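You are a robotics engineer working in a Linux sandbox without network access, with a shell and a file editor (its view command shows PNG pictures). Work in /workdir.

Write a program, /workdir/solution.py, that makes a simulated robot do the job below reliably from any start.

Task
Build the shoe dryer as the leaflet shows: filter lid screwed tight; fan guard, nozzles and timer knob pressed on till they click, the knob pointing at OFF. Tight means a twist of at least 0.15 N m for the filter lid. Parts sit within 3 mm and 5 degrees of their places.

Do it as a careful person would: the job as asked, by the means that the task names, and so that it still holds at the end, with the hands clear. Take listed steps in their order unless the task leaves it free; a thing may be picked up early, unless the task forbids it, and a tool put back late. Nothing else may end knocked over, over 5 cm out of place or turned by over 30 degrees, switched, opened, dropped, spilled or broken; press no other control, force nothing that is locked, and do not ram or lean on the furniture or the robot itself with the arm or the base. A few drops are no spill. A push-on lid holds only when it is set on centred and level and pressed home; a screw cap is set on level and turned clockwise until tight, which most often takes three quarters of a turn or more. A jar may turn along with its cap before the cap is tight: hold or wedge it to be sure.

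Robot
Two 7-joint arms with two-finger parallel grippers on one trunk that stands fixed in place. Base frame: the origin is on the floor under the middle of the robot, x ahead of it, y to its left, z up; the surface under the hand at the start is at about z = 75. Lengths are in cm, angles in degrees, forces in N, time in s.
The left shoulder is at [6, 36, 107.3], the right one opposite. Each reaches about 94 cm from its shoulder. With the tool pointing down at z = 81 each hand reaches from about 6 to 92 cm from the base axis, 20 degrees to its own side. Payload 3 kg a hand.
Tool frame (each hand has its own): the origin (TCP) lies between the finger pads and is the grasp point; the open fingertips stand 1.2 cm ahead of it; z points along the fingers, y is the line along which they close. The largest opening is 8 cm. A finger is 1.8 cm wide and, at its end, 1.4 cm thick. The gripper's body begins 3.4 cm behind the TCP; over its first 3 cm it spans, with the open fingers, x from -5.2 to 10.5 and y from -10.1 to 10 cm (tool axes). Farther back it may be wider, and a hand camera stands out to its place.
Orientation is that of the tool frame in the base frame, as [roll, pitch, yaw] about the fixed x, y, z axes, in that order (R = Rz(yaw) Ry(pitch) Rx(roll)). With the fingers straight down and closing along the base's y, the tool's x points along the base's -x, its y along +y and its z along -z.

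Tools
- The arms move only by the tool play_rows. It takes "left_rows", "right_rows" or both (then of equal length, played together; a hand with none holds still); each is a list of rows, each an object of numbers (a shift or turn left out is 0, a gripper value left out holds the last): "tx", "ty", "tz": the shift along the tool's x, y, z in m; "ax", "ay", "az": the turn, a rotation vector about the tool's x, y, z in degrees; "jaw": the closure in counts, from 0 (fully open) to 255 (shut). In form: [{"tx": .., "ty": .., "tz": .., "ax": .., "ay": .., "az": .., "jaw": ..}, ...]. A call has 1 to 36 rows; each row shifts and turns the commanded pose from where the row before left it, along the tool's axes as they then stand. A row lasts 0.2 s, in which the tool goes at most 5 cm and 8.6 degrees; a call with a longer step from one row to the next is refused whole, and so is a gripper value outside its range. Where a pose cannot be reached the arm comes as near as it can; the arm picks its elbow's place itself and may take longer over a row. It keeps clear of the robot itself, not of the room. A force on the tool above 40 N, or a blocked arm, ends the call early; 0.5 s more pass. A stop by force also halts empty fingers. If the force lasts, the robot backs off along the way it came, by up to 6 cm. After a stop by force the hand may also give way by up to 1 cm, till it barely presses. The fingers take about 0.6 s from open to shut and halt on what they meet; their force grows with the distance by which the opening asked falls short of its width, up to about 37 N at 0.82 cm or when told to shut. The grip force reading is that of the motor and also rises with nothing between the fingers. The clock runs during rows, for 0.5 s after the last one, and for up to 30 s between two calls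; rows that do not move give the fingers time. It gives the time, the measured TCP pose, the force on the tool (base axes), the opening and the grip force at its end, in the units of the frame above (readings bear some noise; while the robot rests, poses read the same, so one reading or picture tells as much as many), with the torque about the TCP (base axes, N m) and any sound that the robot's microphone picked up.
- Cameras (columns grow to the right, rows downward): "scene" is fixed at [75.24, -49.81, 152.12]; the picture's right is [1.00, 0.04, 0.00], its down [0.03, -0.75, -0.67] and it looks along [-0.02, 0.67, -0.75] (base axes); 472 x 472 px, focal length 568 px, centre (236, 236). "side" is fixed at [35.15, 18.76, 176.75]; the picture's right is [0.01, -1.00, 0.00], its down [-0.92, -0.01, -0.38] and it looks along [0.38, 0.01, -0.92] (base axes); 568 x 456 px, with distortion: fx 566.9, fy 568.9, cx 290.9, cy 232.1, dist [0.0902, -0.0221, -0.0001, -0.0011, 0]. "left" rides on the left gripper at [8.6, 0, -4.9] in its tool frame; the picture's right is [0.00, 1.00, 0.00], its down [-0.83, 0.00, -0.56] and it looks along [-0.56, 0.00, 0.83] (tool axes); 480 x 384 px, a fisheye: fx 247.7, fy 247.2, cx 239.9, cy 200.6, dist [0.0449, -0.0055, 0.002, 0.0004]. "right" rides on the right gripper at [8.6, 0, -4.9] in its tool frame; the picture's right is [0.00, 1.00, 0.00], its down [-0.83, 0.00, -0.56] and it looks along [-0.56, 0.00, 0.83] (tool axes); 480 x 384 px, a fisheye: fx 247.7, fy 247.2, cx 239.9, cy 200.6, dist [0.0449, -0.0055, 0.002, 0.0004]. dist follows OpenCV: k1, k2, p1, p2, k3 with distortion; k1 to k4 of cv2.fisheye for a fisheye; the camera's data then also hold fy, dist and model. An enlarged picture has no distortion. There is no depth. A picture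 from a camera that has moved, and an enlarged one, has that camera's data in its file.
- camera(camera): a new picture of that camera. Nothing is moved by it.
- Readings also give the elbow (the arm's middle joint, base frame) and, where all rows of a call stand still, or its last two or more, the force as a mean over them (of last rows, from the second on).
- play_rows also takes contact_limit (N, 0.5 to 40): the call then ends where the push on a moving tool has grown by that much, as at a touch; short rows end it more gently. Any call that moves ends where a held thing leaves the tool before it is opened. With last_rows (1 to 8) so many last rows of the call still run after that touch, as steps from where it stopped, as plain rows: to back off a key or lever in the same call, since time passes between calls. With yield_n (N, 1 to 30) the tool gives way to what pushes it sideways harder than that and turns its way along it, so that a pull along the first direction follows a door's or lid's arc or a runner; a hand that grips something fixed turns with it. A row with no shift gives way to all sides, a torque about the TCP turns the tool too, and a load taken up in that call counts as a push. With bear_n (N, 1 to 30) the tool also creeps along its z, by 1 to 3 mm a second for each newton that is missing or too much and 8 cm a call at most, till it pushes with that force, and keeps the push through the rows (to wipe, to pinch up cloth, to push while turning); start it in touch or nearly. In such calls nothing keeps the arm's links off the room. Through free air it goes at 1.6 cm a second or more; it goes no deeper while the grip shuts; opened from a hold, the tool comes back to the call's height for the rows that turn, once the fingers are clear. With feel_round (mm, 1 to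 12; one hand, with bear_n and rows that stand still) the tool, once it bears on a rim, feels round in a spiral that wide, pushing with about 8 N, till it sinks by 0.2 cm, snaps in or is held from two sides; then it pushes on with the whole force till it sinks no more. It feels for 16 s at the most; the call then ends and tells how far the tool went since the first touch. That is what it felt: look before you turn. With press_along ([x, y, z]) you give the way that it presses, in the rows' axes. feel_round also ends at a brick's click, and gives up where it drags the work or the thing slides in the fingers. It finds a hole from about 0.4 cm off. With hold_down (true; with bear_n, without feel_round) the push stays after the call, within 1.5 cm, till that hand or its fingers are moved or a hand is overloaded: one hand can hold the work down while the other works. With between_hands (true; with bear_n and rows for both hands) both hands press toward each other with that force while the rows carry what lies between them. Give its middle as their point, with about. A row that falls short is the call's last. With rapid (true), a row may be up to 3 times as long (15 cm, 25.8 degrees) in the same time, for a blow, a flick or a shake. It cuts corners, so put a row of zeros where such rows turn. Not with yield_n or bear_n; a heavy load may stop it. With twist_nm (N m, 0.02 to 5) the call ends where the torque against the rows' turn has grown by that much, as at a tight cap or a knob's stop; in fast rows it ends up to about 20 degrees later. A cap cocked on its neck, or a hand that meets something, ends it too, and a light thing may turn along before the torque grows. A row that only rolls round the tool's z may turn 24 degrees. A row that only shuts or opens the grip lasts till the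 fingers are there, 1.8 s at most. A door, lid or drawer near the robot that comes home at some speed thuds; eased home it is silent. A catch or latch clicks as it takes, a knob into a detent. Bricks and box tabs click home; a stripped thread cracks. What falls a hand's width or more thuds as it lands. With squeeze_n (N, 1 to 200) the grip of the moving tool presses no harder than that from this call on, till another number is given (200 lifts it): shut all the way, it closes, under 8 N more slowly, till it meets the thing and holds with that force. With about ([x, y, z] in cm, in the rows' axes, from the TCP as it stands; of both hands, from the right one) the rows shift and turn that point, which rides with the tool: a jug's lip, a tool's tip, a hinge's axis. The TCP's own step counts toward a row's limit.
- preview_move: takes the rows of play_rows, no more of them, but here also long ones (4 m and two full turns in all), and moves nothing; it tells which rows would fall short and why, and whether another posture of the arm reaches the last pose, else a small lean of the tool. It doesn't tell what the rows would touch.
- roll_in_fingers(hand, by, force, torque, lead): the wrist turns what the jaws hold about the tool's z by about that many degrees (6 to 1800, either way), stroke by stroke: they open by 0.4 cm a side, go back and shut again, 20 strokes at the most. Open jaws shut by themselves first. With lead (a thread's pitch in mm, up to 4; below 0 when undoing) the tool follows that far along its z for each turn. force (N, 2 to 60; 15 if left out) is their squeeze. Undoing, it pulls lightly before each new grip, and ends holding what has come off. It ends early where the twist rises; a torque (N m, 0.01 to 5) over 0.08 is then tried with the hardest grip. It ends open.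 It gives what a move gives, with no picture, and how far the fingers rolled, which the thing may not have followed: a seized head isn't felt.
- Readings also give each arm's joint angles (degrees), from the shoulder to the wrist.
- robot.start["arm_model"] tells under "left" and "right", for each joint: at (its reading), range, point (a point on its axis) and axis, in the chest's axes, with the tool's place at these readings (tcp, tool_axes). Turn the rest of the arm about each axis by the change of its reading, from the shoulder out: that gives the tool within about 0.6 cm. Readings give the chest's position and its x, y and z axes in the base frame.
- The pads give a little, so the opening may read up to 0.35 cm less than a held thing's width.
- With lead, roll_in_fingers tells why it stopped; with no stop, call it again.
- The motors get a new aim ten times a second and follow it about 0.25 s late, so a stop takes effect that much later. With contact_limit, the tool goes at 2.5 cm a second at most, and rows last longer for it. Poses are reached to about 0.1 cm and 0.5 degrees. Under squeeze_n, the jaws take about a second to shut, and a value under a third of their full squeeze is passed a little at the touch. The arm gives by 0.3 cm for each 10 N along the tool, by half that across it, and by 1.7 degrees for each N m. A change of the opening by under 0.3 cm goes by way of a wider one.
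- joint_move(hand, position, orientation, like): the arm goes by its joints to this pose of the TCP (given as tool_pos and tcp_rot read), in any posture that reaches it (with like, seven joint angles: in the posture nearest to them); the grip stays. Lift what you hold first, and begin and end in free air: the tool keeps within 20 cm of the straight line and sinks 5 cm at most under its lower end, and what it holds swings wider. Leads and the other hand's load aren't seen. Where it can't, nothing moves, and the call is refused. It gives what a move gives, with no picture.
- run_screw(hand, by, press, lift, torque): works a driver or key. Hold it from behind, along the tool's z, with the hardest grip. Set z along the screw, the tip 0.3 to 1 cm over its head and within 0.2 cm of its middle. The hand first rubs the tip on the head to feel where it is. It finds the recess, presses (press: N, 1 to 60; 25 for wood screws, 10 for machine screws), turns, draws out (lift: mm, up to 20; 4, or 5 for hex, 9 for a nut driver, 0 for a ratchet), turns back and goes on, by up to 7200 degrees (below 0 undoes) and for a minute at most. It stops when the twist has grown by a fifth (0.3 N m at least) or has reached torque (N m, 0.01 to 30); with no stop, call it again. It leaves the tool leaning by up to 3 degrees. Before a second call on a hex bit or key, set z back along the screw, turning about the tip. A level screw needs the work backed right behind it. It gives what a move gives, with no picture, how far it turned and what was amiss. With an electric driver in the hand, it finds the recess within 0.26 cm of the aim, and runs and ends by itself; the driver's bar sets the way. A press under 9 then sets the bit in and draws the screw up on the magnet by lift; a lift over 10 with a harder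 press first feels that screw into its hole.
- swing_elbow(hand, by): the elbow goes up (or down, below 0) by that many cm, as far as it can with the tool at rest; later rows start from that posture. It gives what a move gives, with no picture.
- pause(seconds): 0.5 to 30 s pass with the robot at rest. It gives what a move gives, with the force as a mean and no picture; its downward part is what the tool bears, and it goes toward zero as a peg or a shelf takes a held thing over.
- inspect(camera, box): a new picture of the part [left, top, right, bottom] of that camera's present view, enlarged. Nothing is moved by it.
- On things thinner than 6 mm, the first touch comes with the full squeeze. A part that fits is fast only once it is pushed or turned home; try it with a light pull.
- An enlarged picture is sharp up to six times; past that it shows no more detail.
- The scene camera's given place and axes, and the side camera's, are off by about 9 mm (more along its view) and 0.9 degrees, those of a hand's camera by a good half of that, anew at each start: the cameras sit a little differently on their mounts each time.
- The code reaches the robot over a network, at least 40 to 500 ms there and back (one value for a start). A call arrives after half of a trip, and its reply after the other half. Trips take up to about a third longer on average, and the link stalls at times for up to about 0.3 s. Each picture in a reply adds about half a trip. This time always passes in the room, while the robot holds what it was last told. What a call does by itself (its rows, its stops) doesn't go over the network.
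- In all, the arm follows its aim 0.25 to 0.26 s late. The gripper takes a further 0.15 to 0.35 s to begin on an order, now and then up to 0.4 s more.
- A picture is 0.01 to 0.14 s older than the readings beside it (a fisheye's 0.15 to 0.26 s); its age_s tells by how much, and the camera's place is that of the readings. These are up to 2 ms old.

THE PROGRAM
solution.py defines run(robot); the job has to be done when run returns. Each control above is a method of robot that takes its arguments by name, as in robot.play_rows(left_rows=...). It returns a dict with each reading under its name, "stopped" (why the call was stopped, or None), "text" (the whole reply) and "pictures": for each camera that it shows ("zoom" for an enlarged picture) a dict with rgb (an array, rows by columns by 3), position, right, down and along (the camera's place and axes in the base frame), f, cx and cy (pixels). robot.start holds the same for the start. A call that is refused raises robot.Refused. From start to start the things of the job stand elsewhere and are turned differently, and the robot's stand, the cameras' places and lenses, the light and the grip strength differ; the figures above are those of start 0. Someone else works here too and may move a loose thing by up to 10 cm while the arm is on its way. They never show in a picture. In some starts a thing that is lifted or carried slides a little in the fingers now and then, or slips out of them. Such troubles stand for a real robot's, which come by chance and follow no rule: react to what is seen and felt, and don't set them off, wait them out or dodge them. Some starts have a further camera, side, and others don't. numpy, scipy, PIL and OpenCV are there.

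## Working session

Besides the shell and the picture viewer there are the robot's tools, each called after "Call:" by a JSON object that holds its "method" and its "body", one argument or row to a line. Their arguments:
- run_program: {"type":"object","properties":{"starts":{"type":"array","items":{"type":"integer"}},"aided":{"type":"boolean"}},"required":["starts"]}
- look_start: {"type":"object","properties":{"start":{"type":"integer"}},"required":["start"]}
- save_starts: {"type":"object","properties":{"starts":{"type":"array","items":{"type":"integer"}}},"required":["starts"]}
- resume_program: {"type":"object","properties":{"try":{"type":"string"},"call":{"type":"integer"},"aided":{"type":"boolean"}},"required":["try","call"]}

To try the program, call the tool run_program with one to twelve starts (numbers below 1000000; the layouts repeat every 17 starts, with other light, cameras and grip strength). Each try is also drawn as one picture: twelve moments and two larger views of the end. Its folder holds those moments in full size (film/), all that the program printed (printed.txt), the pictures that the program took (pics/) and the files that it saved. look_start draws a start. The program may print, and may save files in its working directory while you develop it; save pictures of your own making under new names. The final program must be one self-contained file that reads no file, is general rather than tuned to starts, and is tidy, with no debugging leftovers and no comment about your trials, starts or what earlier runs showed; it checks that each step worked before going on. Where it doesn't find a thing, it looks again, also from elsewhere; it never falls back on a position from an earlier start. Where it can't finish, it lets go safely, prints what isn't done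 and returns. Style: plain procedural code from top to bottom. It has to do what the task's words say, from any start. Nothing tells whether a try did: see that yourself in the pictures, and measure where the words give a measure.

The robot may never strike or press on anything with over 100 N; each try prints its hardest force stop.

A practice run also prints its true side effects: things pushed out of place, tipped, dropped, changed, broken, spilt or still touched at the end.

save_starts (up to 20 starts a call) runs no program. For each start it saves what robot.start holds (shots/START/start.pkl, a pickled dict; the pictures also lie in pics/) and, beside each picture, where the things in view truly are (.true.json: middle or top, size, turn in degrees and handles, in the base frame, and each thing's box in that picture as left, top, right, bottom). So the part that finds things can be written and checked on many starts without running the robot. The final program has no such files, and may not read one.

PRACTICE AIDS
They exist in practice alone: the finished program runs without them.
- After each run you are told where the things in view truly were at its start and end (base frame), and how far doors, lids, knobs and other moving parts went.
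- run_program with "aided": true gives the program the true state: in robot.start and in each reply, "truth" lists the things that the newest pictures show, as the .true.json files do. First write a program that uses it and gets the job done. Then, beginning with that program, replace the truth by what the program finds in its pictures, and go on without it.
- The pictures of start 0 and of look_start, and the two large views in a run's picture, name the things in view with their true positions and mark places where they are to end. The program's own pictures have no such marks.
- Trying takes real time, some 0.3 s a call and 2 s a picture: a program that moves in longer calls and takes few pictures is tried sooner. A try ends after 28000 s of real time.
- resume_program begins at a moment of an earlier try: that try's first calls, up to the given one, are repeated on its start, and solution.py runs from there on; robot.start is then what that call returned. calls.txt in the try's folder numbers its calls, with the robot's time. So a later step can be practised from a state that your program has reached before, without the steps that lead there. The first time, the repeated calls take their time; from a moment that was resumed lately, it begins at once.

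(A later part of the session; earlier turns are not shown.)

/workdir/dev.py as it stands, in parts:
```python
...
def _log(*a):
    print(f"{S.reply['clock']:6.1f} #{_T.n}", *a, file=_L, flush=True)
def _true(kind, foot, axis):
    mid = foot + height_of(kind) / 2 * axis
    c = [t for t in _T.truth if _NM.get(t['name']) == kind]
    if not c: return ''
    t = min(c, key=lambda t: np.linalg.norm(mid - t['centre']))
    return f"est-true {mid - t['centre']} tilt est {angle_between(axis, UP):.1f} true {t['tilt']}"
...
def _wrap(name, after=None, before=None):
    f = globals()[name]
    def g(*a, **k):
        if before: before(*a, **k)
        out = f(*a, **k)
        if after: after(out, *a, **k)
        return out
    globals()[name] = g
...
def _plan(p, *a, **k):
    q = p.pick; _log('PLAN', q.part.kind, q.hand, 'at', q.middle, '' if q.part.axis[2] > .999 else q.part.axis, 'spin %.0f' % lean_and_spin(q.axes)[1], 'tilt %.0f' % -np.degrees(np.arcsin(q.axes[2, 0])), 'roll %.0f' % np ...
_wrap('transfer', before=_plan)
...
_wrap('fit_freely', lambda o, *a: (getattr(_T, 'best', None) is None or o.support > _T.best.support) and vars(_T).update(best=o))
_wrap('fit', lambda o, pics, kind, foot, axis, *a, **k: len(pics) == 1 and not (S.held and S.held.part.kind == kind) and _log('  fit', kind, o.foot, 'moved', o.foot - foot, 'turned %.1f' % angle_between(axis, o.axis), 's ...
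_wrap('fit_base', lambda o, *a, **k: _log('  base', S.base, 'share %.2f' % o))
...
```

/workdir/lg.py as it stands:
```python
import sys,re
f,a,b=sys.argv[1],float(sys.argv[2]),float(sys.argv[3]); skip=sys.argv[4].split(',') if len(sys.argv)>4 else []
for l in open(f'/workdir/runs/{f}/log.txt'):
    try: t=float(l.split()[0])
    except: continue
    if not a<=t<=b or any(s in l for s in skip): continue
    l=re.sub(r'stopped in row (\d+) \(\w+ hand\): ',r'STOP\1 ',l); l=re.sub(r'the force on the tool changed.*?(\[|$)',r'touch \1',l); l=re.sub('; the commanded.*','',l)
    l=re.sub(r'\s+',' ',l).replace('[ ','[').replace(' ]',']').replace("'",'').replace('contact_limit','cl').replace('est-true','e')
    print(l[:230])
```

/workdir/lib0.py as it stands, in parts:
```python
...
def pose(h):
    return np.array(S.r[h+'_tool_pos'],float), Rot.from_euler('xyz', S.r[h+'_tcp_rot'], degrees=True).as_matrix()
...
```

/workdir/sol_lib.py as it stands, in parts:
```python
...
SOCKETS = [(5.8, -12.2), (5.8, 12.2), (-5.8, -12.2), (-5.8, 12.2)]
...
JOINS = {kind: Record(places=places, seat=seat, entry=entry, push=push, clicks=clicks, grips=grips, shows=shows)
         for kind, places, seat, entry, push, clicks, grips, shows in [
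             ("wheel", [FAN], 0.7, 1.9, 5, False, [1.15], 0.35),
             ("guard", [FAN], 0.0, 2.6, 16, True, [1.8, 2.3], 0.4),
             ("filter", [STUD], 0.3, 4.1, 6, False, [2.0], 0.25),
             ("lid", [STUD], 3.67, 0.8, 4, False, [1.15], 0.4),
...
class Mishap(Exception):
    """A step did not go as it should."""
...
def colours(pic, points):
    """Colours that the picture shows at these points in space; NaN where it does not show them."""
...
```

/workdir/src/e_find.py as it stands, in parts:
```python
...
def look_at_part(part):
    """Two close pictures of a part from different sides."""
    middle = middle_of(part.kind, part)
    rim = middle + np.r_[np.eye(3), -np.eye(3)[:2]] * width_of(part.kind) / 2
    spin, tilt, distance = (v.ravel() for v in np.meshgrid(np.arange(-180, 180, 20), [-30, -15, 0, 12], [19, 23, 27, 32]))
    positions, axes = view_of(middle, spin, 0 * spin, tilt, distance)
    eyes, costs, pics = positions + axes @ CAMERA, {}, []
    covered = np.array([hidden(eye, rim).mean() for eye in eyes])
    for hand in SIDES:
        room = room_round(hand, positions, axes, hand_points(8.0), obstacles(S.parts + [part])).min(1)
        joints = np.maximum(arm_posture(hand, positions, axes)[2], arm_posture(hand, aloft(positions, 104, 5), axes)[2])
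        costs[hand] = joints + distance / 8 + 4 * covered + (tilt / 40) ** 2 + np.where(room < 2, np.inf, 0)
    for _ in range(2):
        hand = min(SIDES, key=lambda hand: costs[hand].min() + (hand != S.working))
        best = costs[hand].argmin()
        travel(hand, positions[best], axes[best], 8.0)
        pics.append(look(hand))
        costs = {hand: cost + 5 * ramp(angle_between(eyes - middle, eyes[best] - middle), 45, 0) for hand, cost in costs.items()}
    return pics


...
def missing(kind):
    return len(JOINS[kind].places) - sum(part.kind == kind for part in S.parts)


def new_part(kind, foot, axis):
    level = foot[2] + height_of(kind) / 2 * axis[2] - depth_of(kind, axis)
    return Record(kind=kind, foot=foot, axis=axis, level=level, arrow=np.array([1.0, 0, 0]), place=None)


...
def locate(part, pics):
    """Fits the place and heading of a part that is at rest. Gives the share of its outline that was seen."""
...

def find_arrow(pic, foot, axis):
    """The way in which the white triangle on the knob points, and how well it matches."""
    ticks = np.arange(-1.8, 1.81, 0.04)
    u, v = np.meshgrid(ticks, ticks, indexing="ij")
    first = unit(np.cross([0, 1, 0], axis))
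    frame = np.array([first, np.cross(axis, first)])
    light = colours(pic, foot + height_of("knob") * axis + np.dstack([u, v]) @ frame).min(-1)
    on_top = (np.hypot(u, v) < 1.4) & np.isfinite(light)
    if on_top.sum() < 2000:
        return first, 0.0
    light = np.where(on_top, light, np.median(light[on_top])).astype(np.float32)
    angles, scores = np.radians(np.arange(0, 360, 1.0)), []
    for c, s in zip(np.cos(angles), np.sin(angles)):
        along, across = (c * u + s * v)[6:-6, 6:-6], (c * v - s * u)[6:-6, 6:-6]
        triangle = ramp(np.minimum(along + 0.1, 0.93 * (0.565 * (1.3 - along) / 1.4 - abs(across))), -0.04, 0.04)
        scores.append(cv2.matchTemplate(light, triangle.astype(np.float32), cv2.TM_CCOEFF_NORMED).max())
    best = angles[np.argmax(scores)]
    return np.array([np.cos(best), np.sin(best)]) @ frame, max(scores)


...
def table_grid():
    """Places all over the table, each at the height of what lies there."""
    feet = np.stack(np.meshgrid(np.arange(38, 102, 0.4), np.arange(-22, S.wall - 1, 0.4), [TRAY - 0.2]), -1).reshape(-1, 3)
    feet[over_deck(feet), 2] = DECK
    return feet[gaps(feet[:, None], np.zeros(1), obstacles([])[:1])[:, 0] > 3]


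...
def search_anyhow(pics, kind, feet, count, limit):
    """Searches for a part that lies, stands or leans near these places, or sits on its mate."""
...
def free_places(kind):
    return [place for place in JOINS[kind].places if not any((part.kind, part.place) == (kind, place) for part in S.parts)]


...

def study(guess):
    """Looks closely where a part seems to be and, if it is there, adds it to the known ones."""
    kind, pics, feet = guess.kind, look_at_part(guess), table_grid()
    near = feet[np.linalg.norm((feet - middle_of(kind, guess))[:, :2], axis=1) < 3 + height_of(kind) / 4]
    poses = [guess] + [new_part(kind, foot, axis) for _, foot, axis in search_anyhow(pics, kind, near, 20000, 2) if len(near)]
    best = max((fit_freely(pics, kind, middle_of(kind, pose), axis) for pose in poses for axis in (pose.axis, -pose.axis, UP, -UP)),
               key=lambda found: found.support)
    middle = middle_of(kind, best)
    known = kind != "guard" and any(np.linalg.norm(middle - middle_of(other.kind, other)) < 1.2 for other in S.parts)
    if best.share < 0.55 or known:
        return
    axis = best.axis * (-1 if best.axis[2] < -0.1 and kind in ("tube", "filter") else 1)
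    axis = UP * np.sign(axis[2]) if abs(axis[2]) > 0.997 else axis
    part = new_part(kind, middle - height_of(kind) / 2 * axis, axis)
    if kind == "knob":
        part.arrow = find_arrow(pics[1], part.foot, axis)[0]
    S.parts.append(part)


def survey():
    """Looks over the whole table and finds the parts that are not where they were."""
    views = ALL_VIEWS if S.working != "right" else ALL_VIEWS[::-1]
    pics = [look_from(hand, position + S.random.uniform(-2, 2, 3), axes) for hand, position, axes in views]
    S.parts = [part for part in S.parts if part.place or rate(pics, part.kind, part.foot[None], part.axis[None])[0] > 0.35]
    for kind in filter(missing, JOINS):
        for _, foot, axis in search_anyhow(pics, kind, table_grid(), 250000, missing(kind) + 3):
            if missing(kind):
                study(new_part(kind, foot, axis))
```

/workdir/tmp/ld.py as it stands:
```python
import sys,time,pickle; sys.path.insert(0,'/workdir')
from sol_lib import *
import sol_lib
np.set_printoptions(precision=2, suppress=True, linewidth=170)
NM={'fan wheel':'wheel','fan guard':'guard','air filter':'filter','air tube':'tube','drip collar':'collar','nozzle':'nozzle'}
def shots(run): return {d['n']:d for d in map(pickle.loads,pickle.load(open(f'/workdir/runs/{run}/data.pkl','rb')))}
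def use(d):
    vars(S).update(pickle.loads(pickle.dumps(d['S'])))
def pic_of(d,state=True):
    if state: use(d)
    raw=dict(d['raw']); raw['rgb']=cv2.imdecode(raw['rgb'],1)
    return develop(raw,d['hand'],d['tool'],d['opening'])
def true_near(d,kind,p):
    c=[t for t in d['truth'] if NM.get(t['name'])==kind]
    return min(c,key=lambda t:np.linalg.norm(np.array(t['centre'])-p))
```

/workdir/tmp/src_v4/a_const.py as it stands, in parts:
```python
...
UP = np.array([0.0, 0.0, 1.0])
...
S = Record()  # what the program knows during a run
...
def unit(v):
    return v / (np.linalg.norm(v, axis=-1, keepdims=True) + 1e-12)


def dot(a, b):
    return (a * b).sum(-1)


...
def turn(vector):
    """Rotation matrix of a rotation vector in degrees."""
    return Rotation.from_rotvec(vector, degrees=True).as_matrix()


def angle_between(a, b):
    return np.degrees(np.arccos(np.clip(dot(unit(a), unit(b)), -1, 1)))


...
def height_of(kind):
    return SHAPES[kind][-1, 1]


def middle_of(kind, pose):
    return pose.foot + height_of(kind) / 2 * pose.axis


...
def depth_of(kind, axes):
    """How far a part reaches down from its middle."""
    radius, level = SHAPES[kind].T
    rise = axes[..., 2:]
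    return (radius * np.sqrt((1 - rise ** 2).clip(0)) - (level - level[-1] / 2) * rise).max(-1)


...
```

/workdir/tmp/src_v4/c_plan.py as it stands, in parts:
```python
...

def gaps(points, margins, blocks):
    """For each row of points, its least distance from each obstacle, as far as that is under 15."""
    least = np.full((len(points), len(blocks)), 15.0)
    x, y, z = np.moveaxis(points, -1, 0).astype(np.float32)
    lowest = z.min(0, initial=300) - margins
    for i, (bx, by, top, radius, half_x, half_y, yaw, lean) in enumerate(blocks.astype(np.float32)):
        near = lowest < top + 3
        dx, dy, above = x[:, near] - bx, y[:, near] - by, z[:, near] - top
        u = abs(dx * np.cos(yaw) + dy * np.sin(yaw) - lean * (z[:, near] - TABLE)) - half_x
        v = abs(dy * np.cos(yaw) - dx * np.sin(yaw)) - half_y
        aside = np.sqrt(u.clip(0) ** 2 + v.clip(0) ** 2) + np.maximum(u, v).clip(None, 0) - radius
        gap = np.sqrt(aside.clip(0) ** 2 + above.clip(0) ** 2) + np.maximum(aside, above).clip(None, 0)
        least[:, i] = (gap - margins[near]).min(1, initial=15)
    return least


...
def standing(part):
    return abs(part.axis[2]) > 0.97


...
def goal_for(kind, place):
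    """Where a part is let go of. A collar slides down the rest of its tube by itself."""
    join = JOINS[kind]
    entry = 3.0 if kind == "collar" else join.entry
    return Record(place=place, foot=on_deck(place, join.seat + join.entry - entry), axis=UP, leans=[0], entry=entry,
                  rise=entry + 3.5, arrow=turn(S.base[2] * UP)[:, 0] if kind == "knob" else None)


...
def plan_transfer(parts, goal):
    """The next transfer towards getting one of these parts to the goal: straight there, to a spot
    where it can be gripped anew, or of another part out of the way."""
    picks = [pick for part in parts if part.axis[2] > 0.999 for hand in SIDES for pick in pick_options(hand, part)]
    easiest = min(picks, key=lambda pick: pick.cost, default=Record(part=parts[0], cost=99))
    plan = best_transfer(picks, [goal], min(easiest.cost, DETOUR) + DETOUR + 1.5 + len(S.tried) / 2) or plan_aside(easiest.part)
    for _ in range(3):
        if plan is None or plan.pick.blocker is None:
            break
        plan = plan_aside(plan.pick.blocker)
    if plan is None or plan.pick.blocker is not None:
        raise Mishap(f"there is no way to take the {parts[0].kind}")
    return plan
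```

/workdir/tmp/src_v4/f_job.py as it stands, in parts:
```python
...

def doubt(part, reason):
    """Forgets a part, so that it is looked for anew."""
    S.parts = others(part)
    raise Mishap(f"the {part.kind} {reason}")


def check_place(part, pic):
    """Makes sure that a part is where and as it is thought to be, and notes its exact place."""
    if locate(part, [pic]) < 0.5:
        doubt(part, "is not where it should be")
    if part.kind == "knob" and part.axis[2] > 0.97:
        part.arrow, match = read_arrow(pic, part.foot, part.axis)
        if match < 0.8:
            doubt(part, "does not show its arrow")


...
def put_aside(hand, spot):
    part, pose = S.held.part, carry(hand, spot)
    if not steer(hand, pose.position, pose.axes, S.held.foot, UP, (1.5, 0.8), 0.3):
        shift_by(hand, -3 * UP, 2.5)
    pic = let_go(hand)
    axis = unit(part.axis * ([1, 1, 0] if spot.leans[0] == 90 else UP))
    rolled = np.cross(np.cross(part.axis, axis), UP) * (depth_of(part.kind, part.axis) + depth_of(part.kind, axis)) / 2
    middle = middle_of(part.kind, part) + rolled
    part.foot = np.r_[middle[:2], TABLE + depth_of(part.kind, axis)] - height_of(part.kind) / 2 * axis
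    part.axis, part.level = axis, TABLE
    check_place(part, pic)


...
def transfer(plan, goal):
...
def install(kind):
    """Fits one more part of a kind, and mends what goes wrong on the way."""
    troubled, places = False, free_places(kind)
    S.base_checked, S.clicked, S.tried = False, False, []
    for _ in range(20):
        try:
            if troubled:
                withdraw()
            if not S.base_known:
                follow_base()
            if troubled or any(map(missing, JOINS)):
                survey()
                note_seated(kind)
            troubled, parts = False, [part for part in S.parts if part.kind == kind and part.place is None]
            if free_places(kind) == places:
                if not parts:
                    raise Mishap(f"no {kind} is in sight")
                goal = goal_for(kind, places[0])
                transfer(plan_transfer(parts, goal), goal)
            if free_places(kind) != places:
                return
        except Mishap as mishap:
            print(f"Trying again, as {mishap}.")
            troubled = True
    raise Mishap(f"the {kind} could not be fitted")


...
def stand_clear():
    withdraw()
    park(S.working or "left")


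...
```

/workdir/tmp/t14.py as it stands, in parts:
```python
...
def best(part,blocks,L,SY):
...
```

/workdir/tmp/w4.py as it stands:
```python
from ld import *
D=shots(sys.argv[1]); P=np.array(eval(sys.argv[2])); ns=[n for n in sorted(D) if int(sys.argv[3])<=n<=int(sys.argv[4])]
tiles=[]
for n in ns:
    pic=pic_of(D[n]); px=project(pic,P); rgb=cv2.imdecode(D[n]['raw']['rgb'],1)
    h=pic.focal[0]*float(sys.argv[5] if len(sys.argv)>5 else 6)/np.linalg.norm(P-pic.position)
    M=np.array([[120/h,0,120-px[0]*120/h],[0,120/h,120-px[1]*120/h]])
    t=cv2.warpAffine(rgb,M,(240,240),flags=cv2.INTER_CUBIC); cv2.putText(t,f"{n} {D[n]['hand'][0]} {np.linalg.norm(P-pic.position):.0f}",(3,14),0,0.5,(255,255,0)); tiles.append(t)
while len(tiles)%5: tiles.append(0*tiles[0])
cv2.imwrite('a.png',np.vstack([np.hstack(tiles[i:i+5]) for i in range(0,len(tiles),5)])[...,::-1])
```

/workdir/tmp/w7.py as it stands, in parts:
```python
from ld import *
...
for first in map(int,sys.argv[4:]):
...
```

View /workdir/tmp/a.png

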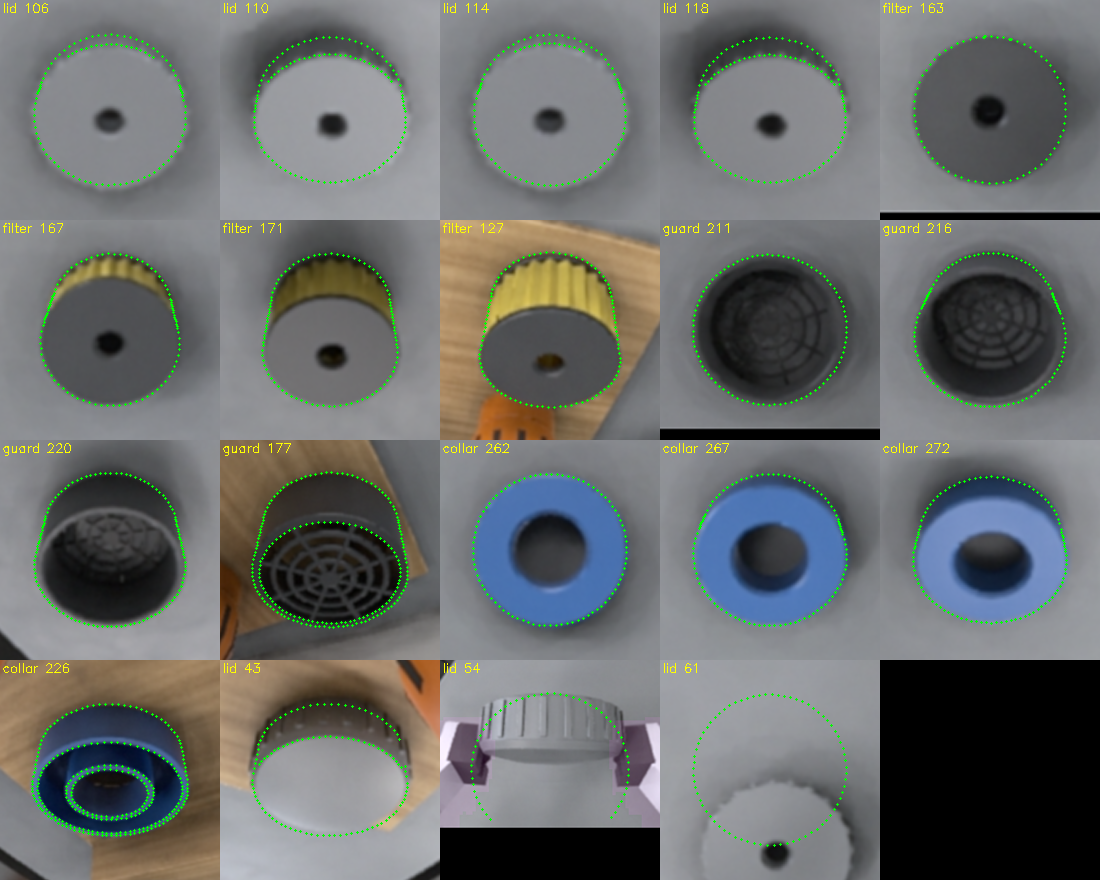

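```bash
cd /workdir; export OMP_NUM_THREADS=1; python3 - <<'EOF'
def sub(f,a,b):
    s=open(f).read(); assert s.count(a)==1,(f,a,s.count(a)); open(f,'w').write(s.replace(a,b))
sub('src/a_const.py','return (a * b).sum(-1)','return np.einsum("...i,...i->...", a, b)')
sub('src/a_const.py','return v / (np.linalg.norm(v, axis=-1, keepdims=True) + 1e-12)','return v / (np.sqrt(dot(v, v))[..., None] + 1e-12)')
sub('src/f_job.py','''    rolled = np.cross(np.cross(part.axis, axis), UP) * (depth_of(part.kind, part.axis) + depth_of(part.kind, axis)) / 2
    middle = middle_of(part.kind, part) + rolled
''','''    middle = middle_of(part.kind, part)
''')
sub('src/e_find.py','''def find_arrow(''','''def ring_light(pic, centre, axis):
    """The brightness on circles round a centre, a row for each millimetre of radius."""
    spokes = turn(np.outer(np.arange(0, 360, 10), axis)) @ unit(np.cross(axis, [0.6, 0.8, 0.001]))
    return np.nan_to_num(colours(pic, centre + np.multiply.outer(np.arange(28) / 10, spokes)).mean(-1))


def _measure(pic, kind, middle, axis):
    near, far = (ring_light(pic, middle + end * height_of(kind) * axis, axis) for end in (0.5, -0.5))
    if kind == "lid":
        return near[:3].mean() / near[9:18].mean()
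    if kind == "knob":
        return np.percentile(near[:12], 90) / np.percentile(near[:12], 30)
    if kind == "collar":
        return near[[15, 27]].mean() / near[18:24].mean()
    if kind == "guard":
        return abs(np.diff(near[:22].mean(1), 2)).mean() / abs(np.diff(far[:22].mean(1), 2)).mean()


def find_arrow(''')
sub('dev.py',"""_wrap('fit', lambda o, pics, kind, foot, axis, *a, **k: len(pics) == 1 and not (S.held and S.held.part.kind == kind) and _log(""","""_wrap('locate', lambda o, p, pics: len(pics) == 1 and _log('  locate', p.kind, p.foot, 'moved', p.foot - _T.f0, 'share %.2f' % o, _true(p.kind, p.foot, p.axis)), lambda p, pics: vars(_T).update(f0=p.foot))
_wrap('fit', lambda o, pics, kind, foot, axis, spread, *a, **k: len(pics) == 1 and spread[0, 0] == 0.1 and not S.held and _log(""")
sub('dev.py',"p.goal.foot, p.goal.leans,","p.goal.foot, int(p.goal.leans[0]),")
EOF
python3 build.py dev; cd tmp; cat > w9.py <<'EOF'
from ld import *
import collections,sol_lib
R=collections.defaultdict(list)
for run in sys.argv[1:]:
    D=shots(run)
    for n in sorted(D):
        d=D[n]
        if d['raw'].get('dist') is None or not d['S']['parts']: continue
        use(d); eye=np.array(d['raw']['position']); pic=None
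        for p in list(S.parts):
            if p.kind in('lid','knob','collar','guard') and p.place is None and not(S.held and S.held.part is p):
                m=middle_of(p.kind,p); v=eye-m; ang=min(angle_between(v,p.axis),angle_between(v,-p.axis))
                if np.linalg.norm(v)<33 and ang<65:
                    pic=pic or pic_of(d,False)
                    if locate(p,[pic])<0.6 or np.isnan(colours(pic,m+np.r_[np.eye(3),-np.eye(3)]*2.8)).any(): continue
                    s=np.sign(dot(v,p.axis)); R[p.kind,s].append((round(float(sol_lib._measure(pic,p.kind,middle_of(p.kind,p),p.axis*s)),2),int(ang),int(np.linalg.norm(v)),run[-2:],n))
for k,v in sorted(R.items()):
    v.sort(); print(k,len(v),v[:6],'median',v[len(v)//2][0],v[-3:])
EOF
python3 w9.py 017_start32 015_start5 015_start47 015_start49 014_start42; python3 w7.py 015_start45 lid '[45.0,9.05,75]' 155
```

```text
('collar', np.float64(-1.0)) 3 [(0.83, 33, 19, '32', 272), (0.92, 21, 19, '32', 267), (1.04, 49, 14, '32', 247)] median 0.92 [(0.83, 33, 19, '32', 272), (0.92, 21, 19, '32', 267), (1.04, 49, 14, '32', 247)]
('collar', np.float64(1.0)) 102 [(1.48, 63, 26, '42', 41), (1.56, 61, 26, '47', 44), (1.56, 61, 26, 't5', 42), (1.59, 59, 26, '47', 101), (1.82, 64, 28, '49', 43), (1.89, 64, 29, '49', 116)] median 3.3 [(5.16, 53, 20, 't5', 223), (5.28, 32, 14, 't5', 223), (5.69, 45, 14, '42', 432)]
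('guard', np.float64(-1.0)) 3 [(0.64, 21, 18, '32', 216), (0.76, 33, 19, '32', 220), (1.19, 60, 16, '32', 196)] median 0.76 [(0.64, 21, 18, '32', 216), (0.76, 33, 19, '32', 220), (1.19, 60, 16, '32', 196)]
('guard', np.float64(1.0)) 13 [(2.54, 36, 15, '47', 73), (3.06, 36, 15, 't5', 66), (3.23, 40, 14, '32', 177), (4.12, 36, 15, 't5', 133), (4.13, 33, 15, '49', 66), (4.18, 37, 14, '47', 96)] median 4.87 [(7.48, 30, 15, '42', 86), (8.86, 46, 17, 't5', 42), (9.94, 48, 16, '42', 41)]
('knob', np.float64(1.0)) 19 [(1.65, 58, 32, '47', 83), (2.7, 61, 32, '42', 51), (2.82, 58, 32, 't5', 143), (2.92, 57, 32, 't5', 156), (3.03, 63, 19, '32', 226), (3.6, 37, 14, 't5', 243)] median 3.79 [(4.03, 33, 26, '49', 152), (4.08, 36, 15, 't5', 223), (4.21, 26, 15, '42', 254)]
('lid', np.float64(-1.0)) 4 [(0.11, 33, 19, '32', 118), (0.26, 57, 30, '32', 171), (0.3, 21, 19, '32', 114), (0.53, 63, 28, '32', 247)] median 0.3 [(0.26, 57, 30, '32', 171), (0.3, 21, 19, '32', 114), (0.53, 63, 28, '32', 247)]
('lid', np.float64(1.0)) 15 [(0.98, 48, 13, '32', 43), (1.0, 29, 21, '47', 149), (1.0, 33, 15, '49', 143), (1.0, 34, 15, 't5', 218), (1.0, 40, 17, '47', 101), (1.0, 48, 20, '49', 90)] median 1.01 [(1.01, 35, 15, '47', 213), (1.02, 34, 15, '47', 187), (1.03, 25, 18, '47', 153)]
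155 true 0.42 ['0.43 [45.1  8.8 75.9] [ 0.2 -0.1 -1. ]', '0.36 [ 88.  -16.5  78.1] [-0.4 -0.9 -0.2]', '0.36 [89.7 22.5 78.3] [ 1.  -0.2 -0.1]', '0.31 [87.9 23.7 81.6] [0.6 0.1 0.8]', '0.30 [65.9 63.3 75.7] [ 0.1 -0.6 -0.8]', '0.28 [ 60.4 -22.3  78.9] [ 0.1  0.7 -0.7]'] 74
```

```bash
cd /workdir; export OMP_NUM_THREADS=1; python3 - <<'EOF'
def sub(f,a,b):
    s=open(f).read(); assert s.count(a)==1,(f,a,s.count(a)); open(f,'w').write(s.replace(a,b))
s=open('src/e_find.py').read(); a=s.index('def _measure'); b=s.index('def find_arrow(')
open('src/e_find.py','w').write(s[:a]+'''def towards_top(pics, kind, pose):
    """A pose's axis, reversed if the ends of the part show that its top is the other way. The lid has a hole
    underneath; on top the knob has its arrow, the collar its trough and the guard its grille."""
    middle = middle_of(kind, pose)
    pic = max(pics, key=lambda pic: abs(dot(unit(pic.position - middle), pose.axis)))
    axis = pose.axis * np.sign(dot(pic.position - middle, pose.axis))
    near, far = (ring_light(pic, middle + end * height_of(kind) * axis, axis) for end in (0.5, -0.5))
    is_top = {"lid": near[:3].mean() > 0.75 * near[9:18].mean(),
              "knob": np.percentile(near[4:12], 90) > 1.9 * np.median(near[4:12]),
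              "collar": near[[15, 27]].mean() > 1.3 * near[18:24].mean(),
              "guard": abs(np.diff(near[:22].mean(1), 2)).mean() > 1.6 * abs(np.diff(far[:22].mean(1), 2)).mean(),
              "tube": axis[2] > 0, "filter": axis[2] > 0}
    return pose.axis if kind not in is_top else axis if is_top[kind] else -axis


'''+s[b:])
sub('src/e_find.py','''    axis = best.axis * (-1 if best.axis[2] < -0.1 and kind in ("tube", "filter") else 1)
''','''    axis = towards_top(pics, kind, best)
''')
sub('src/f_job.py','''        doubt(part, "is not where it should be")
''','''        doubt(part, "is not where it should be")
    if standing(part) and dot(towards_top([pic], part.kind, part), part.axis) < 0:
        doubt(part, "is the other way up")
''')
# remember what has been studied
sub('src/e_find.py','''    for kind in filter(missing, JOINS):
        for _, foot, axis in search_anyhow(pics, kind, table_grid(), 250000, missing(kind) + 3):
            if missing(kind):
                study(new_part(kind, foot, axis))
''','''    for kind in filter(missing, JOINS):
        guesses = [(rating, new_part(kind, foot, axis)) for rating, foot, axis in search_anyhow(pics, kind, table_grid(), 250000, 10)]
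        guesses.sort(key=lambda guess: 0.1 * times_studied(guess[1]) - guess[0])
        for _, guess in guesses[:missing(kind) + 2]:
            if missing(kind):
                study(guess)
''')
sub('src/e_find.py','''def study(guess):
    """Looks closely where a part seems to be and, if it is there, adds it to the known ones."""
''','''def times_studied(guess):
    return sum(other.kind == guess.kind and np.linalg.norm(middle_of(other.kind, other) - middle_of(guess.kind, guess)) < 3
               for other in S.studied)


def study(guess):
    """Looks closely where a part seems to be and, if it is there, adds it to the known ones."""
    S.studied.append(guess)
''')
sub('src/f_job.py','S.base_checked, S.clicked, S.tried = False, False, []','S.base_checked, S.clicked, S.tried, S.studied = False, False, [], []')
sub('src/c_plan.py','''        raise Mishap(f"there is no way to take the {parts[0].kind}")
''','''        doubt(easiest.part, "cannot be taken from where it seems to be")
''')
s=open('src/f_job.py').read(); a=s.index('def doubt'); b=s.index('def check_place'); d=s[a:b]
open('src/f_job.py','w').write(s[:a]+s[b:])
sub('src/c_plan.py','def gaps(',d+'def gaps(')
EOF
cat > tmp/cont.py <<'EOF'
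def _go():
    S.studied, S.tried, S.base_known = [], [], True
    S.parts = [p for p in S.parts if p.axis[2] > 0]
    try:
        for kind in ('wheel', 'guard', 'filter', 'lid'):
            while free_places(kind): install(kind)
        JOINS['collar'].places = JOINS['tube'].places = SOCKETS
        install('tube')
        S.parts.sort(key=lambda p: p.axis[2])
        p = min((p for p in S.parts if p.kind == 'collar'), key=lambda p: p.axis[2])
        for _ in range(4):
            if p.place: break
            g = goal_for('collar', SOCKETS[0]); transfer(plan_transfer([p], g), g)
    except Mishap as m: print('gave up', m)
    stand_clear()
EOF
python3 build.py resume 017_start32 272 tmp/cont.py; tail -3 runs/017_start32/calls.txt
```

```text
state of call 272
270 493.0 s swing_elbow
271 494.2 s pause
272 494.4 s camera
```

Call:
{"method": "resume_program", "body": {
  "try": "017_start32",
  "call": 272,
  "aided": true
}}

```text
start 32: the program ran to its end; ended at 1341 s after 424 calls; force stops 0; side effects: dryer lid is still touched; picture: runs/018_start32/film.png
truly, at the start (base frame, cm): dryer base middle [74.3, 22.1, 80.0], turned -79.0 degrees; air tube middle [85.5, 53.2, 83.0], turned -87.0 degrees; drip collar middle [77.8, 57.4, 76.3], turned -87.0 degrees; air tube middle [81.9, -7.1, 83.0], turned -86.0 degrees; drip collar middle [74.2, -3.0, 76.3], turned -86.0 degrees; air tube middle [85.2, 59.4, 83.0], turned -87.0 degrees; drip collar middle [78.2, 48.2, 76.3], turned -87.0 degrees; air tube middle [82.4, -13.3, 83.0], turned -86.0 degrees; drip collar middle [74.8, -12.1, 76.3], turned -86.0 degrees; fan wheel middle [63.3, 47.6, 76.2], turned -87.0 degrees; air filter middle [59.3, -3.9, 77.0], turned -86.0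 degrees; nozzle middle [69.8, 57.1, 78.2], turned -87.0 degrees; nozzle middle [66.2, -3.5, 78.2], turned -86.0 degrees; nozzle middle [70.2, 47.9, 78.2], turned -87.0 degrees; nozzle middle [66.8, -12.7, 78.2], turned -86.0 degrees; fan guard middle [62.9, 56.8, 76.9], turned -87.0 degrees
truly, at the end (base frame, cm): dryer base middle [74.3, 22.1, 80.0], turned -79.0 degrees; air tube middle [85.5, 53.2, 83.0], turned -87.0 degrees; drip collar middle [77.8, 57.4, 76.3], turned -87.0 degrees; air tube middle [81.9, -7.1, 83.0], turned -86.0 degrees; drip collar middle [74.2, -3.0, 76.3], turned -86.0 degrees; air tube middle [85.2, 59.4, 83.0], turned -87.0 degrees; drip collar middle [78.2, 48.2, 76.3], turned -87.0 degrees; air tube middle [82.4, -13.3, 83.0], turned -86.0 degrees; drip collar middle [44.4, -12.1, 75.8], turned -120.0 degrees; fan wheel middle [79.4, 23.1, 82.0], turned -166.0 degrees; air filter middle [68.5, 25.0, 82.4], turned -120.0 degrees; nozzle middle [69.8, 57.1, 78.2], turned -87.0 degrees; nozzle middle [66.2, -3.5, 78.2], turned -86.0 degrees; nozzle middle [70.2, 47.9, 78.2], turned -87.0 degrees; nozzle middle [66.8, -12.7, 78.2], turned -86.0 degrees; fan guard middle [79.4, 23.1, 82.0], turned 170.0 degrees
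Trying again, as the guard is not where it should be.
Trying again, as the filter is not where it should be.
Trying again, as the lid is not where it should be.
Trying again, as the lid cannot be set down as it is held.
Trying again, as the lid cannot be set down as it is held.
Trying again, as the lid cannot be set down as it is held.
Trying again, as the lid cannot be set down as it is held.
Trying again, as the lid cannot be set down as it is held.
Trying again, as the lid cannot be set down as it is held.
Trying again, as the lid cannot be set down as it is held.
Trying again, as the lid cannot be set down as it is held.
Trying again, as the lid cannot be set down as it is held.
Trying again, as the lid cannot be set down as it is held.
Trying again, as the lid cannot be set down as it is held.
Trying again, as the lid cannot be set down as it is held.
Trying again, as the lid cannot be set down as it is held.
Trying again, as the lid cannot be set down as it is held.
Trying again, as the lid cannot be set down as it is held.
Trying again, as the lid cannot be set down as it is held.
Trying again, as the lid cannot be set down as it is held.
Trying again, as the lid cannot be set down as it is held.
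gave up the lid could not be fitted
Traceback (most recent call last):
  File "solution.py", line 1578, in run
    try: _run(_Robot(robot))
         ~~~~^^^^^^^^^^^^^^^
  File "solution.py", line 1589, in _run
    _go()
    ~~~^^
  File "solution.py", line 1604, in _go
    stand_clear()
    ~~~~~~~~~~~^^
  File "solution.py", line 1482, in stand_clear
    withdraw()
    ~~~~~~~~^^
  File "solution.py", line 1432, in withdraw
    put_aside(hand, min(spots, key=lambda spot: place_option(hand, S.held, spot).cost + abs(spot.leans[0] - polar) / 20))
    ~~~~~~~~~^^^^^^^^^^^^^^^^^^^^^^^^^^^^^^^^^^^^^^^^^^^^^^^^^^^^^^^^^^^^^^^^^^^^^^^^^^^^^^^^^^^^^^^^^^^^^^^^^^^^^^^^^^^^
  File "solution.py", line 1318, in put_aside
    part, pose = S.held.part, carry(hand, spot)
                              ~~~~~^^^^^^^^^^^^
  File "solution.py", line 1302, in carry
    raise Mishap(f"the {kind} cannot be set down as it is held")
<run_path>.Mishap: the lid cannot be set down as it is held
```

```bash
cd /workdir; python3 lg.py 018_start32 490 1400 'steered,travelled,  play,swin,arrow' | cut -c1-200 | uniq | head -70
```

```text
 549.2 #308 search guard [0.66 [45. 42.1 76.3] [0.1 0.1 1.], 0.38 [79.7 23.2 80.7] [-0.6 0.2 -0.7]] 
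 577.3 #319 search guard [0.61 [44.9 42. 76.3] [-0.2 -0.1 1.], 0.35 [43.4 42.8 82.] [-0.6 0.8 -0.3]] 
 577.3 #319 STUDY guard [44.99 42.06 76.32] best [44.96 41.96 76.26] [-0.01 -0.01 1.] share 0.79 230 TAKEN 
 577.3 #319 search filter [0.57 [49.2 26. 76.4] [-0. -0. 1.], 0.51 [68.5 25.1 80.9] [-0.5 0.4 -0.8], 0.49 [45.3 41.9 78.2] [-0.1 -0.6 0.8], 0.37 [79.3 24.3 82.7] [-0. -0.4 -0.9]] 
 607.1 #327 search filter [0.49 [49.1 26. 76.5] [0.1 0. 1.]] 
 607.1 #327 STUDY filter [49.16 25.96 76.43] best [49.08 25.82 76.47] [0.01 0.02 1.] share 0.87 146 TAKEN 
 607.1 #327 search lid [0.43 [46.4 9.6 75.9] [-0. -0. 1.], 0.35 [85.3 -15.1 78.7] [0.3 0.9 -0.2], 0.33 [37.9 60.1 82.1] [0. -1. 0.], 0.31 [64.9 63.1 76.5] [-0.2 0.4 0.9], 0.31 [71.6 39.2 77.9] [-0.1 -
 650.2 #336 search lid [0.51 [46.4 9.6 76.2] [-0. 0. 1.], 0.36 [44.7 11. 80.6] [-0.7 0.1 0.7]] 
 650.2 #336 STUDY lid [46.42 9.62 75.91] best [46.64 9.62 75.81] [0.09 0.05 -0.99] share 0.69 84 TAKEN 
 650.2 #336 search collar [0.80 [44.3 -12.1 76.] [-0.1 -0.1 1.], 0.59 [77.5 57.3 77.6] [0.2 0.4 0.9], 0.57 [74. -2.9 77.6] [-0.4 0.3 -0.9], 0.54 [78. 48.2 77.6] [0.3 0.4 0.9]] 
 676.7 #345 search collar [0.87 [44.3 -12.1 75.8] [-0. 0. 1.], 0.36 [46.5 -11.6 79.8] [0.7 0.7 0.]] 
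 676.7 #345 STUDY collar [44.34 -12.08 76.04] best [44.35 -12.13 75.78] [-0.01 -0.03 -1.] share 0.88 158 TAKEN 
 676.7 #345 FOUND base [74.22 22.12 11.14] leaflet [91.94 18.06 2.] wall 65.2 [co 74.2 -2.9 75.5, no 70.2 48.0 75.5, wh 63.3 47.6 75.5, co 78.2 48.4 75.5, no 66.1 -3.5 75.5, no 69.8 57.2 75.5, no 66.7
 676.7 #345 PLAN wheel left at [63.28 47.64 76.2] spin 48 tilt -0 roll 0 open 5.7 cost 0.8 to (5.2, 0.0) [79.32 23.12 81.3] 0 
 691.2 #352 locate wheel [63.24 47.6 75.5] moved [-0.04 -0.04 -0.] share 0.78 
 708.1 #362 hold wheel changed [-0. 0. -0.03] turned 0.0 share 0.73 
 708.1 #362 place [79.3 23.14 82.8] spin -30 tilt -0 axis [0. -0. 1.] cost 0.0 goal [79.32 23.12 81.3] 
 713.8 #365 engaged [0.04 0.03 0.05] 
 715.3 #366 home [0.06 0.03 0.05] 
 715.3 #366 let go [79.38 23.15 81.35] clicked False 
 720.0 #370 fit wheel [79.35 23.18 81.34] moved [0.03 0.06 0.04] turned 0.0 share 0.67 
 720.0 #370 PLAN guard left at [44.96 41.96 76.26] [-0. -0. -1.] spin -120 tilt 24 roll 0 open 7.1 cost 0.9 to None [45. 42. 75.] 90 
 732.8 #375 locate guard [44.99 41.91 77.66] moved [0.03 -0.05 0.] share 0.97 
 749.8 #384 hold guard changed [-0.26 0. 0.16] turned 0.0 share 0.80 
 749.8 #384 place [45.99 41.28 78.72] spin -36 tilt -58 axis [-0.8 0.58 -0.14] cost 0.4 goal [45. 42. 75.] 
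 755.2 #387 let go [46.09 41.16 77.89] clicked False 
 759.4 #391 locate guard [47.24 41.61 77.9] moved [1.14 0.46 -0.] share 1.00 
 759.4 #391 PLAN guard left at [46.11 42.44 77.9] [-0.81 0.59 0.] spin -36 tilt -12 roll 0 open 7.1 cost 0.4 to None [45. 42. 75.] 0 
 763.7 #394 locate guard [47.22 41.72 77.9] moved [-0.02 0.11 -0.] share 0.92 
 779.3 #403 hold guard changed [-0.07 0. 0.04] turned 0.0 share 0.81 
 779.3 #403 place [44.74 42.19 78.83] spin -36 tilt -62 axis [-0.52 0.38 0.77] cost 2.0 goal [45. 42. 75.] 
 785.1 #406 let go [45.85 41.47 76.8] clicked False 
 789.3 #410 locate guard [45.55 42.11 75.] moved [0.43 0.12 -0.] share 0.28 
 789.3 #410 MISHAP the guard is not where it should be 
 851.0 #451 search guard [0.64 [47.2 41.1 76.3] [-0. 0. -1.], 0.38 [86.4 61.1 80.] [0.8 -0.6 -0.]] 
 882.7 #462 search guard [0.58 [47.2 41.3 76.4] [0. 0. 1.]] 
 882.7 #462 STUDY guard [47.25 41.06 76.28] best [47.12 41.06 76.36] [-0. -0.02 1.] share 0.81 244 TAKEN 
 882.7 #462 FOUND base [74.22 22.12 11.14] leaflet [91.94 18.06 2.] wall 65.2 [co 74.2 -2.9 75.5, no 70.2 48.0 75.5, co 78.2 48.4 75.5, no 66.1 -3.5 75.5, no 69.8 57.2 75.5, no 66.7 -12.6 75.5, co 77.
 882.7 #462 PLAN guard left at [47.12 41.06 76.36] spin 6 tilt -12 roll 0 open 7.1 cost 0.2 to (5.2, 0.0) [79.32 23.12 80.6] 0 
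 892.9 #467 locate guard [47.1 41.06 74.96] moved [-0.02 -0. -0.] share 0.91 
 909.6 #477 hold guard changed [0.02 0. -0.1] turned 0.0 share 0.73 
 909.6 #477 place [79.33 23.14 83.14] spin 60 tilt -12 axis [0. 0. 1.] cost 0.1 goal [79.32 23.12 80.6] 
 918.4 #481 engaged [0.08 -0.04 0.07] 
 920.0 #482 home [0.08 -0.05 0.07] 
 920.0 #482 let go [79.41 23.08 80.67] clicked True 
 924.4 #486 fit guard [79.32 23.12 80.57] moved [-0.01 -0.01 -0.03] turned 0.0 share 0.84 
 924.4 #486 PLAN filter left at [49.08 25.82 76.47] spin -30 tilt -12 roll 0 open 5.6 cost 0.1 to (-5.0, 4.0) [68.54 25.08 80.9] 0 
 931.6 #491 locate filter [49.08 25.82 74.97] moved [0. 0. 0.] share 0.00 e [7.18 -1.88 -0.03] tilt est 0.0 true 180 
 931.6 #491 MISHAP the filter is not where it should be 
 986.1 #528 search filter [0.57 [42. 27.7 76.5] [0.1 0.1 1.], 0.51 [68.7 25. 81.] [0.5 0.4 0.8], 0.41 [79.2 23. 83.8] [0.6 0.2 0.8]] 
1017.4 #539 search filter [0.58 [42. 27.6 76.8] [-0.1 0.3 1.]] 
1017.4 #539 STUDY filter [41.99 27.7 76.52] best [41.86 27.52 76.75] [0.04 0.17 0.98] share 0.86 142 TAKEN e [-0.04 -0.18 0.25] tilt est 10.3 true 180 
1017.4 #539 FOUND base [74.22 22.12 11.14] leaflet [91.94 18.06 2.] wall 65.2 [co 74.2 -2.9 75.5, no 70.2 48.0 75.5, co 78.2 48.4 75.5, no 66.1 -3.5 75.5, no 69.8 57.2 75.5, no 66.7 -12.6 75.5, co 77.
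1017.4 #539 PLAN filter left at [41.86 27.52 76.75] [0.04 0.17 0.98] spin -55 tilt -18 roll 0 open 5.6 cost 0.5 to None [45. 27. 75.] 0 
1035.6 #549 locate filter [41.72 27.46 75.27] moved [-0.08 0.2 -0.] share 0.83 e [-0.12 0.02 0.25] tilt est 10.3 true 180 
1049.0 #558 hold filter changed [-0.1 0. 0.22] turned 0.0 share 0.88 e [-0.08 0.05 -0.05] tilt est 0.2 true 173 
1049.0 #558 place [45.09 26.9 77.46] spin -48 tilt -25 axis [0. -0. 1.] cost 0.0 goal [45. 27. 75.] 
1054.1 #561 let go [44.98 27.02 75.24] clicked False 
1058.3 #565 locate filter [44.98 27.09 75.] moved [-0.01 0.07 0.] share 0.85 
1058.3 #565 PLAN filter left at [44.98 27.09 76.5] spin -42 tilt -18 roll 0 open 5.6 cost 0.3 to (-5.0, 4.0) [68.54 25.08 80.9] 0 
1061.2 #568 locate filter [44.97 27.1 75.] moved [-0. 0. 0.] share 0.90 
1076.2 #577 hold filter changed [0. -0. -0.01] turned 0.0 share 0.91 e [0.04 -0.03 -0.05] tilt est 0.3 true 180 
1076.2 #577 place [68.58 25.05 83.33] spin -30 tilt -18 axis [0. -0. 1.] cost 0.0 goal [68.54 25.08 80.9] 
1084.5 #581 engaged [-0. -0.05 1.33] 
1088.7 #584 home [-0.01 -0.05 -0.] 
1088.7 #584 let go [68.54 25.03 80.9] clicked False 
1093.3 #588 fit filter [68.48 25.09 80.93] moved [-0.07 0.02 0.03] turned 0.0 share 0.64 e [-0.02 0.09 0.03] tilt est 0.0 true 180 
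1093.3 #588 PLAN lid left at [46.64 9.62 75.81] [0.09 0.05 -0.99] spin -153 tilt 16 roll 0 open 6.0 cost 0.6 to None [45. 12. 75.] 90 
1113.7 #596 locate lid [46.54 9.54 76.55] moved [-0.03 -0.05 -0.] share 0.56 
1130.7 #605 hold lid changed [0. 0. 0.] turned 0.0 share 0.43 
```

```bash
cd /workdir; python3 lg.py 018_start32 1093 1170 | cut -c1-220 | uniq | head -40
```

```text
1093.3 #588 fit filter [68.48 25.09 80.93] moved [-0.07 0.02 0.03] turned 0.0 share 0.64 e [-0.02 0.09 0.03] tilt est 0.0 true 180 
1093.3 #588 PLAN lid left at [46.64 9.62 75.81] [0.09 0.05 -0.99] spin -153 tilt 16 roll 0 open 6.0 cost 0.6 to None [45. 12. 75.] 90 
1105.4 #590 swin l 0 {by: 15, elbow: [25.46, 35.36, 133.25]} [57.58 17.39 90.08] [-164.8 -0.5 88.5] F [-0.9 -0.2 0.1] open 6.01 
1109.1 #592 swin l 0 {by: 15, elbow: [20.44, 34.85, 136.69]} [46.86 9.68 90.] [179.7 16. 26.3] F [-0.1 0.2 -0.2] open 6.01 
1111.2 #594 swin l 0 {by: 15, elbow: [24.21, 33.15, 134.29]} [46.77 9.78 83.43] [-179.8 16. 26.5] F [0. -0.5 0.] open 6.01 
1112.4 #594 travelled left [46.8 9.7 83.43] err [-0.03 0.08 0.] 0.2 [-6. 22. 34. 134. 1. 38. -127.] 
1113.7 #596 locate lid [46.54 9.54 76.55] moved [-0.03 -0.05 -0.] share 0.56 
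1116.6 #598 play l 7 {cl: 4} [46.76 9.59 76.44] [180. 16. 26.7] F [0.1 -0.1 0.8] open 6.01 STOP7 touch 
1119.1 #598 steered touch calls 2 err [-0.01 -0.06 0.01] 
1119.1 #599 play l 1 {squeeze_n: 200} [46.76 9.6 76.44] [180. 16. 26.7] F [0.6 -0.5 0.3] open 4.57 
1129.5 #603 travelled left [45.29 11.5 81.72] err [-0.14 0.07 0.] 0.4 [35. 43. 6. 98. -20. 97. -10.] 
1130.7 #605 hold lid changed [0. 0. 0.] turned 0.0 share 0.43 
1130.7 #605 place [45.29 11.5 77.72] spin -60 tilt -60 axis [-0.5 0.86 -0.14] cost 1.8 goal [45. 12. 75.] 
1134.5 #607 steered calls 2 err [0. 0.01 0.73] 
1134.5 #608 play l 7 {cl: 2.5} [45.38 11.5 77.7] [179.8 -59.8 120.] F [-0.2 0.1 0.9] open 4.57 STOP4 touch 
1136.0 #608 let go [45.46 11.36 77.51] clicked False 
1136.0 #609 play l 1 {} [45.38 11.5 77.7] [179.8 -59.8 120.] F [-0.3 0.4 0.2] open 6.08 
1140.2 #612 locate lid [45. 11.74 77.37] moved [-0.47 0.39 0.] share 0.23 
1140.2 #612 MISHAP the lid is not where it should be 
1150.6 #616 travelled left [54.66 17.16 106.11] err [-0.03 -0.04 -0.] 0.3 [23. 1. -3. 117. 4. 71. 18.] 
1156.0 #620 travelled left [61.72 47.44 105.76] err [0.32 -0.45 0.44] 0.3 [6. 4. -18. 114. 1. 61. -12.] 
1162.5 #624 travelled left [66.32 49.26 104.12] err [0.15 0.03 0.06] 0.3 [-2. 14. -11. 105. 3. 61. -104.] 
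1166.9 #628 travelled left [79.69 34.09 104.74] err [0.07 -0.03 0.02] 0.3 [15. 40. -13. 66. -12. 77. -82.] 
```

```bash
cd /workdir; python3 lg.py 018_start32 1170 1400 'swin' | cut -c1-220 | uniq | sed -n 5,40p; cd tmp; export OMP_NUM_THREADS=1; python3 w4.py 018_start32 '[45.4,11.5,76.5]' 595 720 5
```

```text
1199.2 #648 travelled right [65.05 -9.6 106.13] err [-0.05 0.01 0.08] 0.3 [31. 18. -8. 96. 3. 66. 12.] 
1200.4 #650 search lid [0.42 [42.7 15.1 76.] [-0. -0. -1.], 0.40 [85. 24.1 78.] [1. 0. -0.1], 0.35 [85.5 -14.5 79.5] [-0.1 -0.9 0.3], 0.33 [87.1 64.2 77.8] [0.1 -0.9 -0.5], 0.31 [75.6 63.5 76.3] [0.2 0.3 0.9], 0.30 [71.7
1235.5 #653 travelled right [43.91 16.08 88.81] err [0.09 0.34 0.08] 0.1 [51. 30. 4. 105. -3. 45. 16.] 
1243.2 #658 travelled right [43.76 14.69 88.86] err [-0.03 0.1 0.02] 0.4 [32. 31. 20. 105. 2. 49. -111.] 
1244.5 #660 search lid [0.48 [42.5 15.3 76.3] [-0.2 0.2 -1.], 0.35 [40.5 13.5 82.] [0.8 0.2 -0.5]] 
1244.5 #660 STUDY lid [42.71 15.07 76.04] best [42.57 15.22 76.03] [-0.03 0.04 -1.] share 0.73 100 TAKEN 
1244.5 #660 FOUND base [74.22 22.12 11.14] leaflet [91.94 18.06 2.] wall 65.2 [co 74.2 -2.9 75.5, no 70.2 48.0 75.5, co 78.2 48.4 75.5, no 66.1 -3.5 75.5, no 69.8 57.2 75.5, no 66.7 -12.6 75.5, co 77.8 57.5 75.5, kn 81.5
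1244.5 #660 PLAN lid right at [42.57 15.22 76.03] [-0. -0. -1.] spin 54 tilt -0 roll 0 open 6.0 cost 0.0 to None [45. 15. 75.] 180 
1271.4 #663 travelled right [42.57 15.22 83.68] err [0.01 -0.03 0.] 0.4 [57. 33. -2. 109. 2. 39. -1.] 
1272.7 #665 locate lid [42.56 15.21 76.78] moved [-0.01 -0.01 0.] share 0.88 
1278.6 #668 steered calls 3 err [-0. -0.06 0.02] 
1278.6 #669 play r 1 {squeeze_n: 200} [42.55 15.15 76.71] [-179.5 0.1 -125.9] F [0.7 -0.1 0.1] open 4.52 
1285.2 #672 travelled right [44.96 14.97 80.43] err [-0.21 0.02 0.1] 0.5 [57. 38. -5. 106. 4. 36. 14.] 
1286.4 #674 hold lid changed [-0. -0. -0.06] turned 0.0 share 0.60 
1286.4 #674 place [44.96 14.97 76.37] spin 36 tilt 0 axis [0. 0. -1.] cost 0.0 goal [45. 15. 75.] 
1290.1 #676 steered calls 2 err [-0.01 0.06 0.92] 
1290.1 #677 play r 7 {cl: 2.5} [45. 14.98 76.7] [179.9 0.1 -143.9] F [0.9 0.4 -0.7] open 4.52 STOP3 touch 
1291.4 #677 let go [45.04 15.01 76.83] clicked False 
1291.4 #678 play r 1 {} [45. 14.97 76.69] [179.9 0.1 -143.9] F [0. 0.4 0.] open 6.0 
1295.7 #681 locate lid [45.08 15.2 76.5] moved [0.04 0.2 0.] share 0.80 
1295.7 #681 PLAN lid right at [45.08 15.2 75.75] [-0. 0. -1.] spin 36 tilt -0 roll 0 open 6.0 cost 0.0 to None [45. 15. 75.] 180 
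1310.5 #682 travelled right [45.08 15.2 83.4] err [-0.12 0.05 0.26] 0.4 [58. 35. -6. 106. 4. 40. 14.] 
1311.7 #684 locate lid [45.09 15.19 76.5] moved [0.01 -0.01 0.] share 0.75 
1316.9 #686 steered calls 2 err [-0.02 0.07 0.01] 
1316.9 #687 play r 1 {squeeze_n: 200} [45.08 15.25 76.41] [179.7 0.1 -143.7] F [-0.1 -0.2 -0.3] open 4.57 
1322.8 #690 travelled right [45.02 15.01 80.41] err [0. 0.1 0.03] 0.5 [56. 38. -4. 106. 5. 36. 14.] 
1324.1 #692 hold lid changed [-0. 0. -0.23] turned 0.0 share 0.56 
1324.1 #692 place [44.98 15. 76.18] spin -180 tilt 0 axis [-0. -0. -1.] cost inf goal [45. 15. 75.] 
1324.1 #692 MISHAP the lid cannot be set down as it is held 
1328.9 #693 MISHAP the lid cannot be set down as it is held 
1332.9 #694 MISHAP the lid cannot be set down as it is held 
1336.9 #695 MISHAP the lid cannot be set down as it is held 
1340.9 #696 MISHAP the lid cannot be set down as it is held 
1340.9 #696 MISHAP the lid could not be fitted 
1340.9 #696 MISHAP the lid cannot be set down as it is held 
1340.9 #696 END 
```

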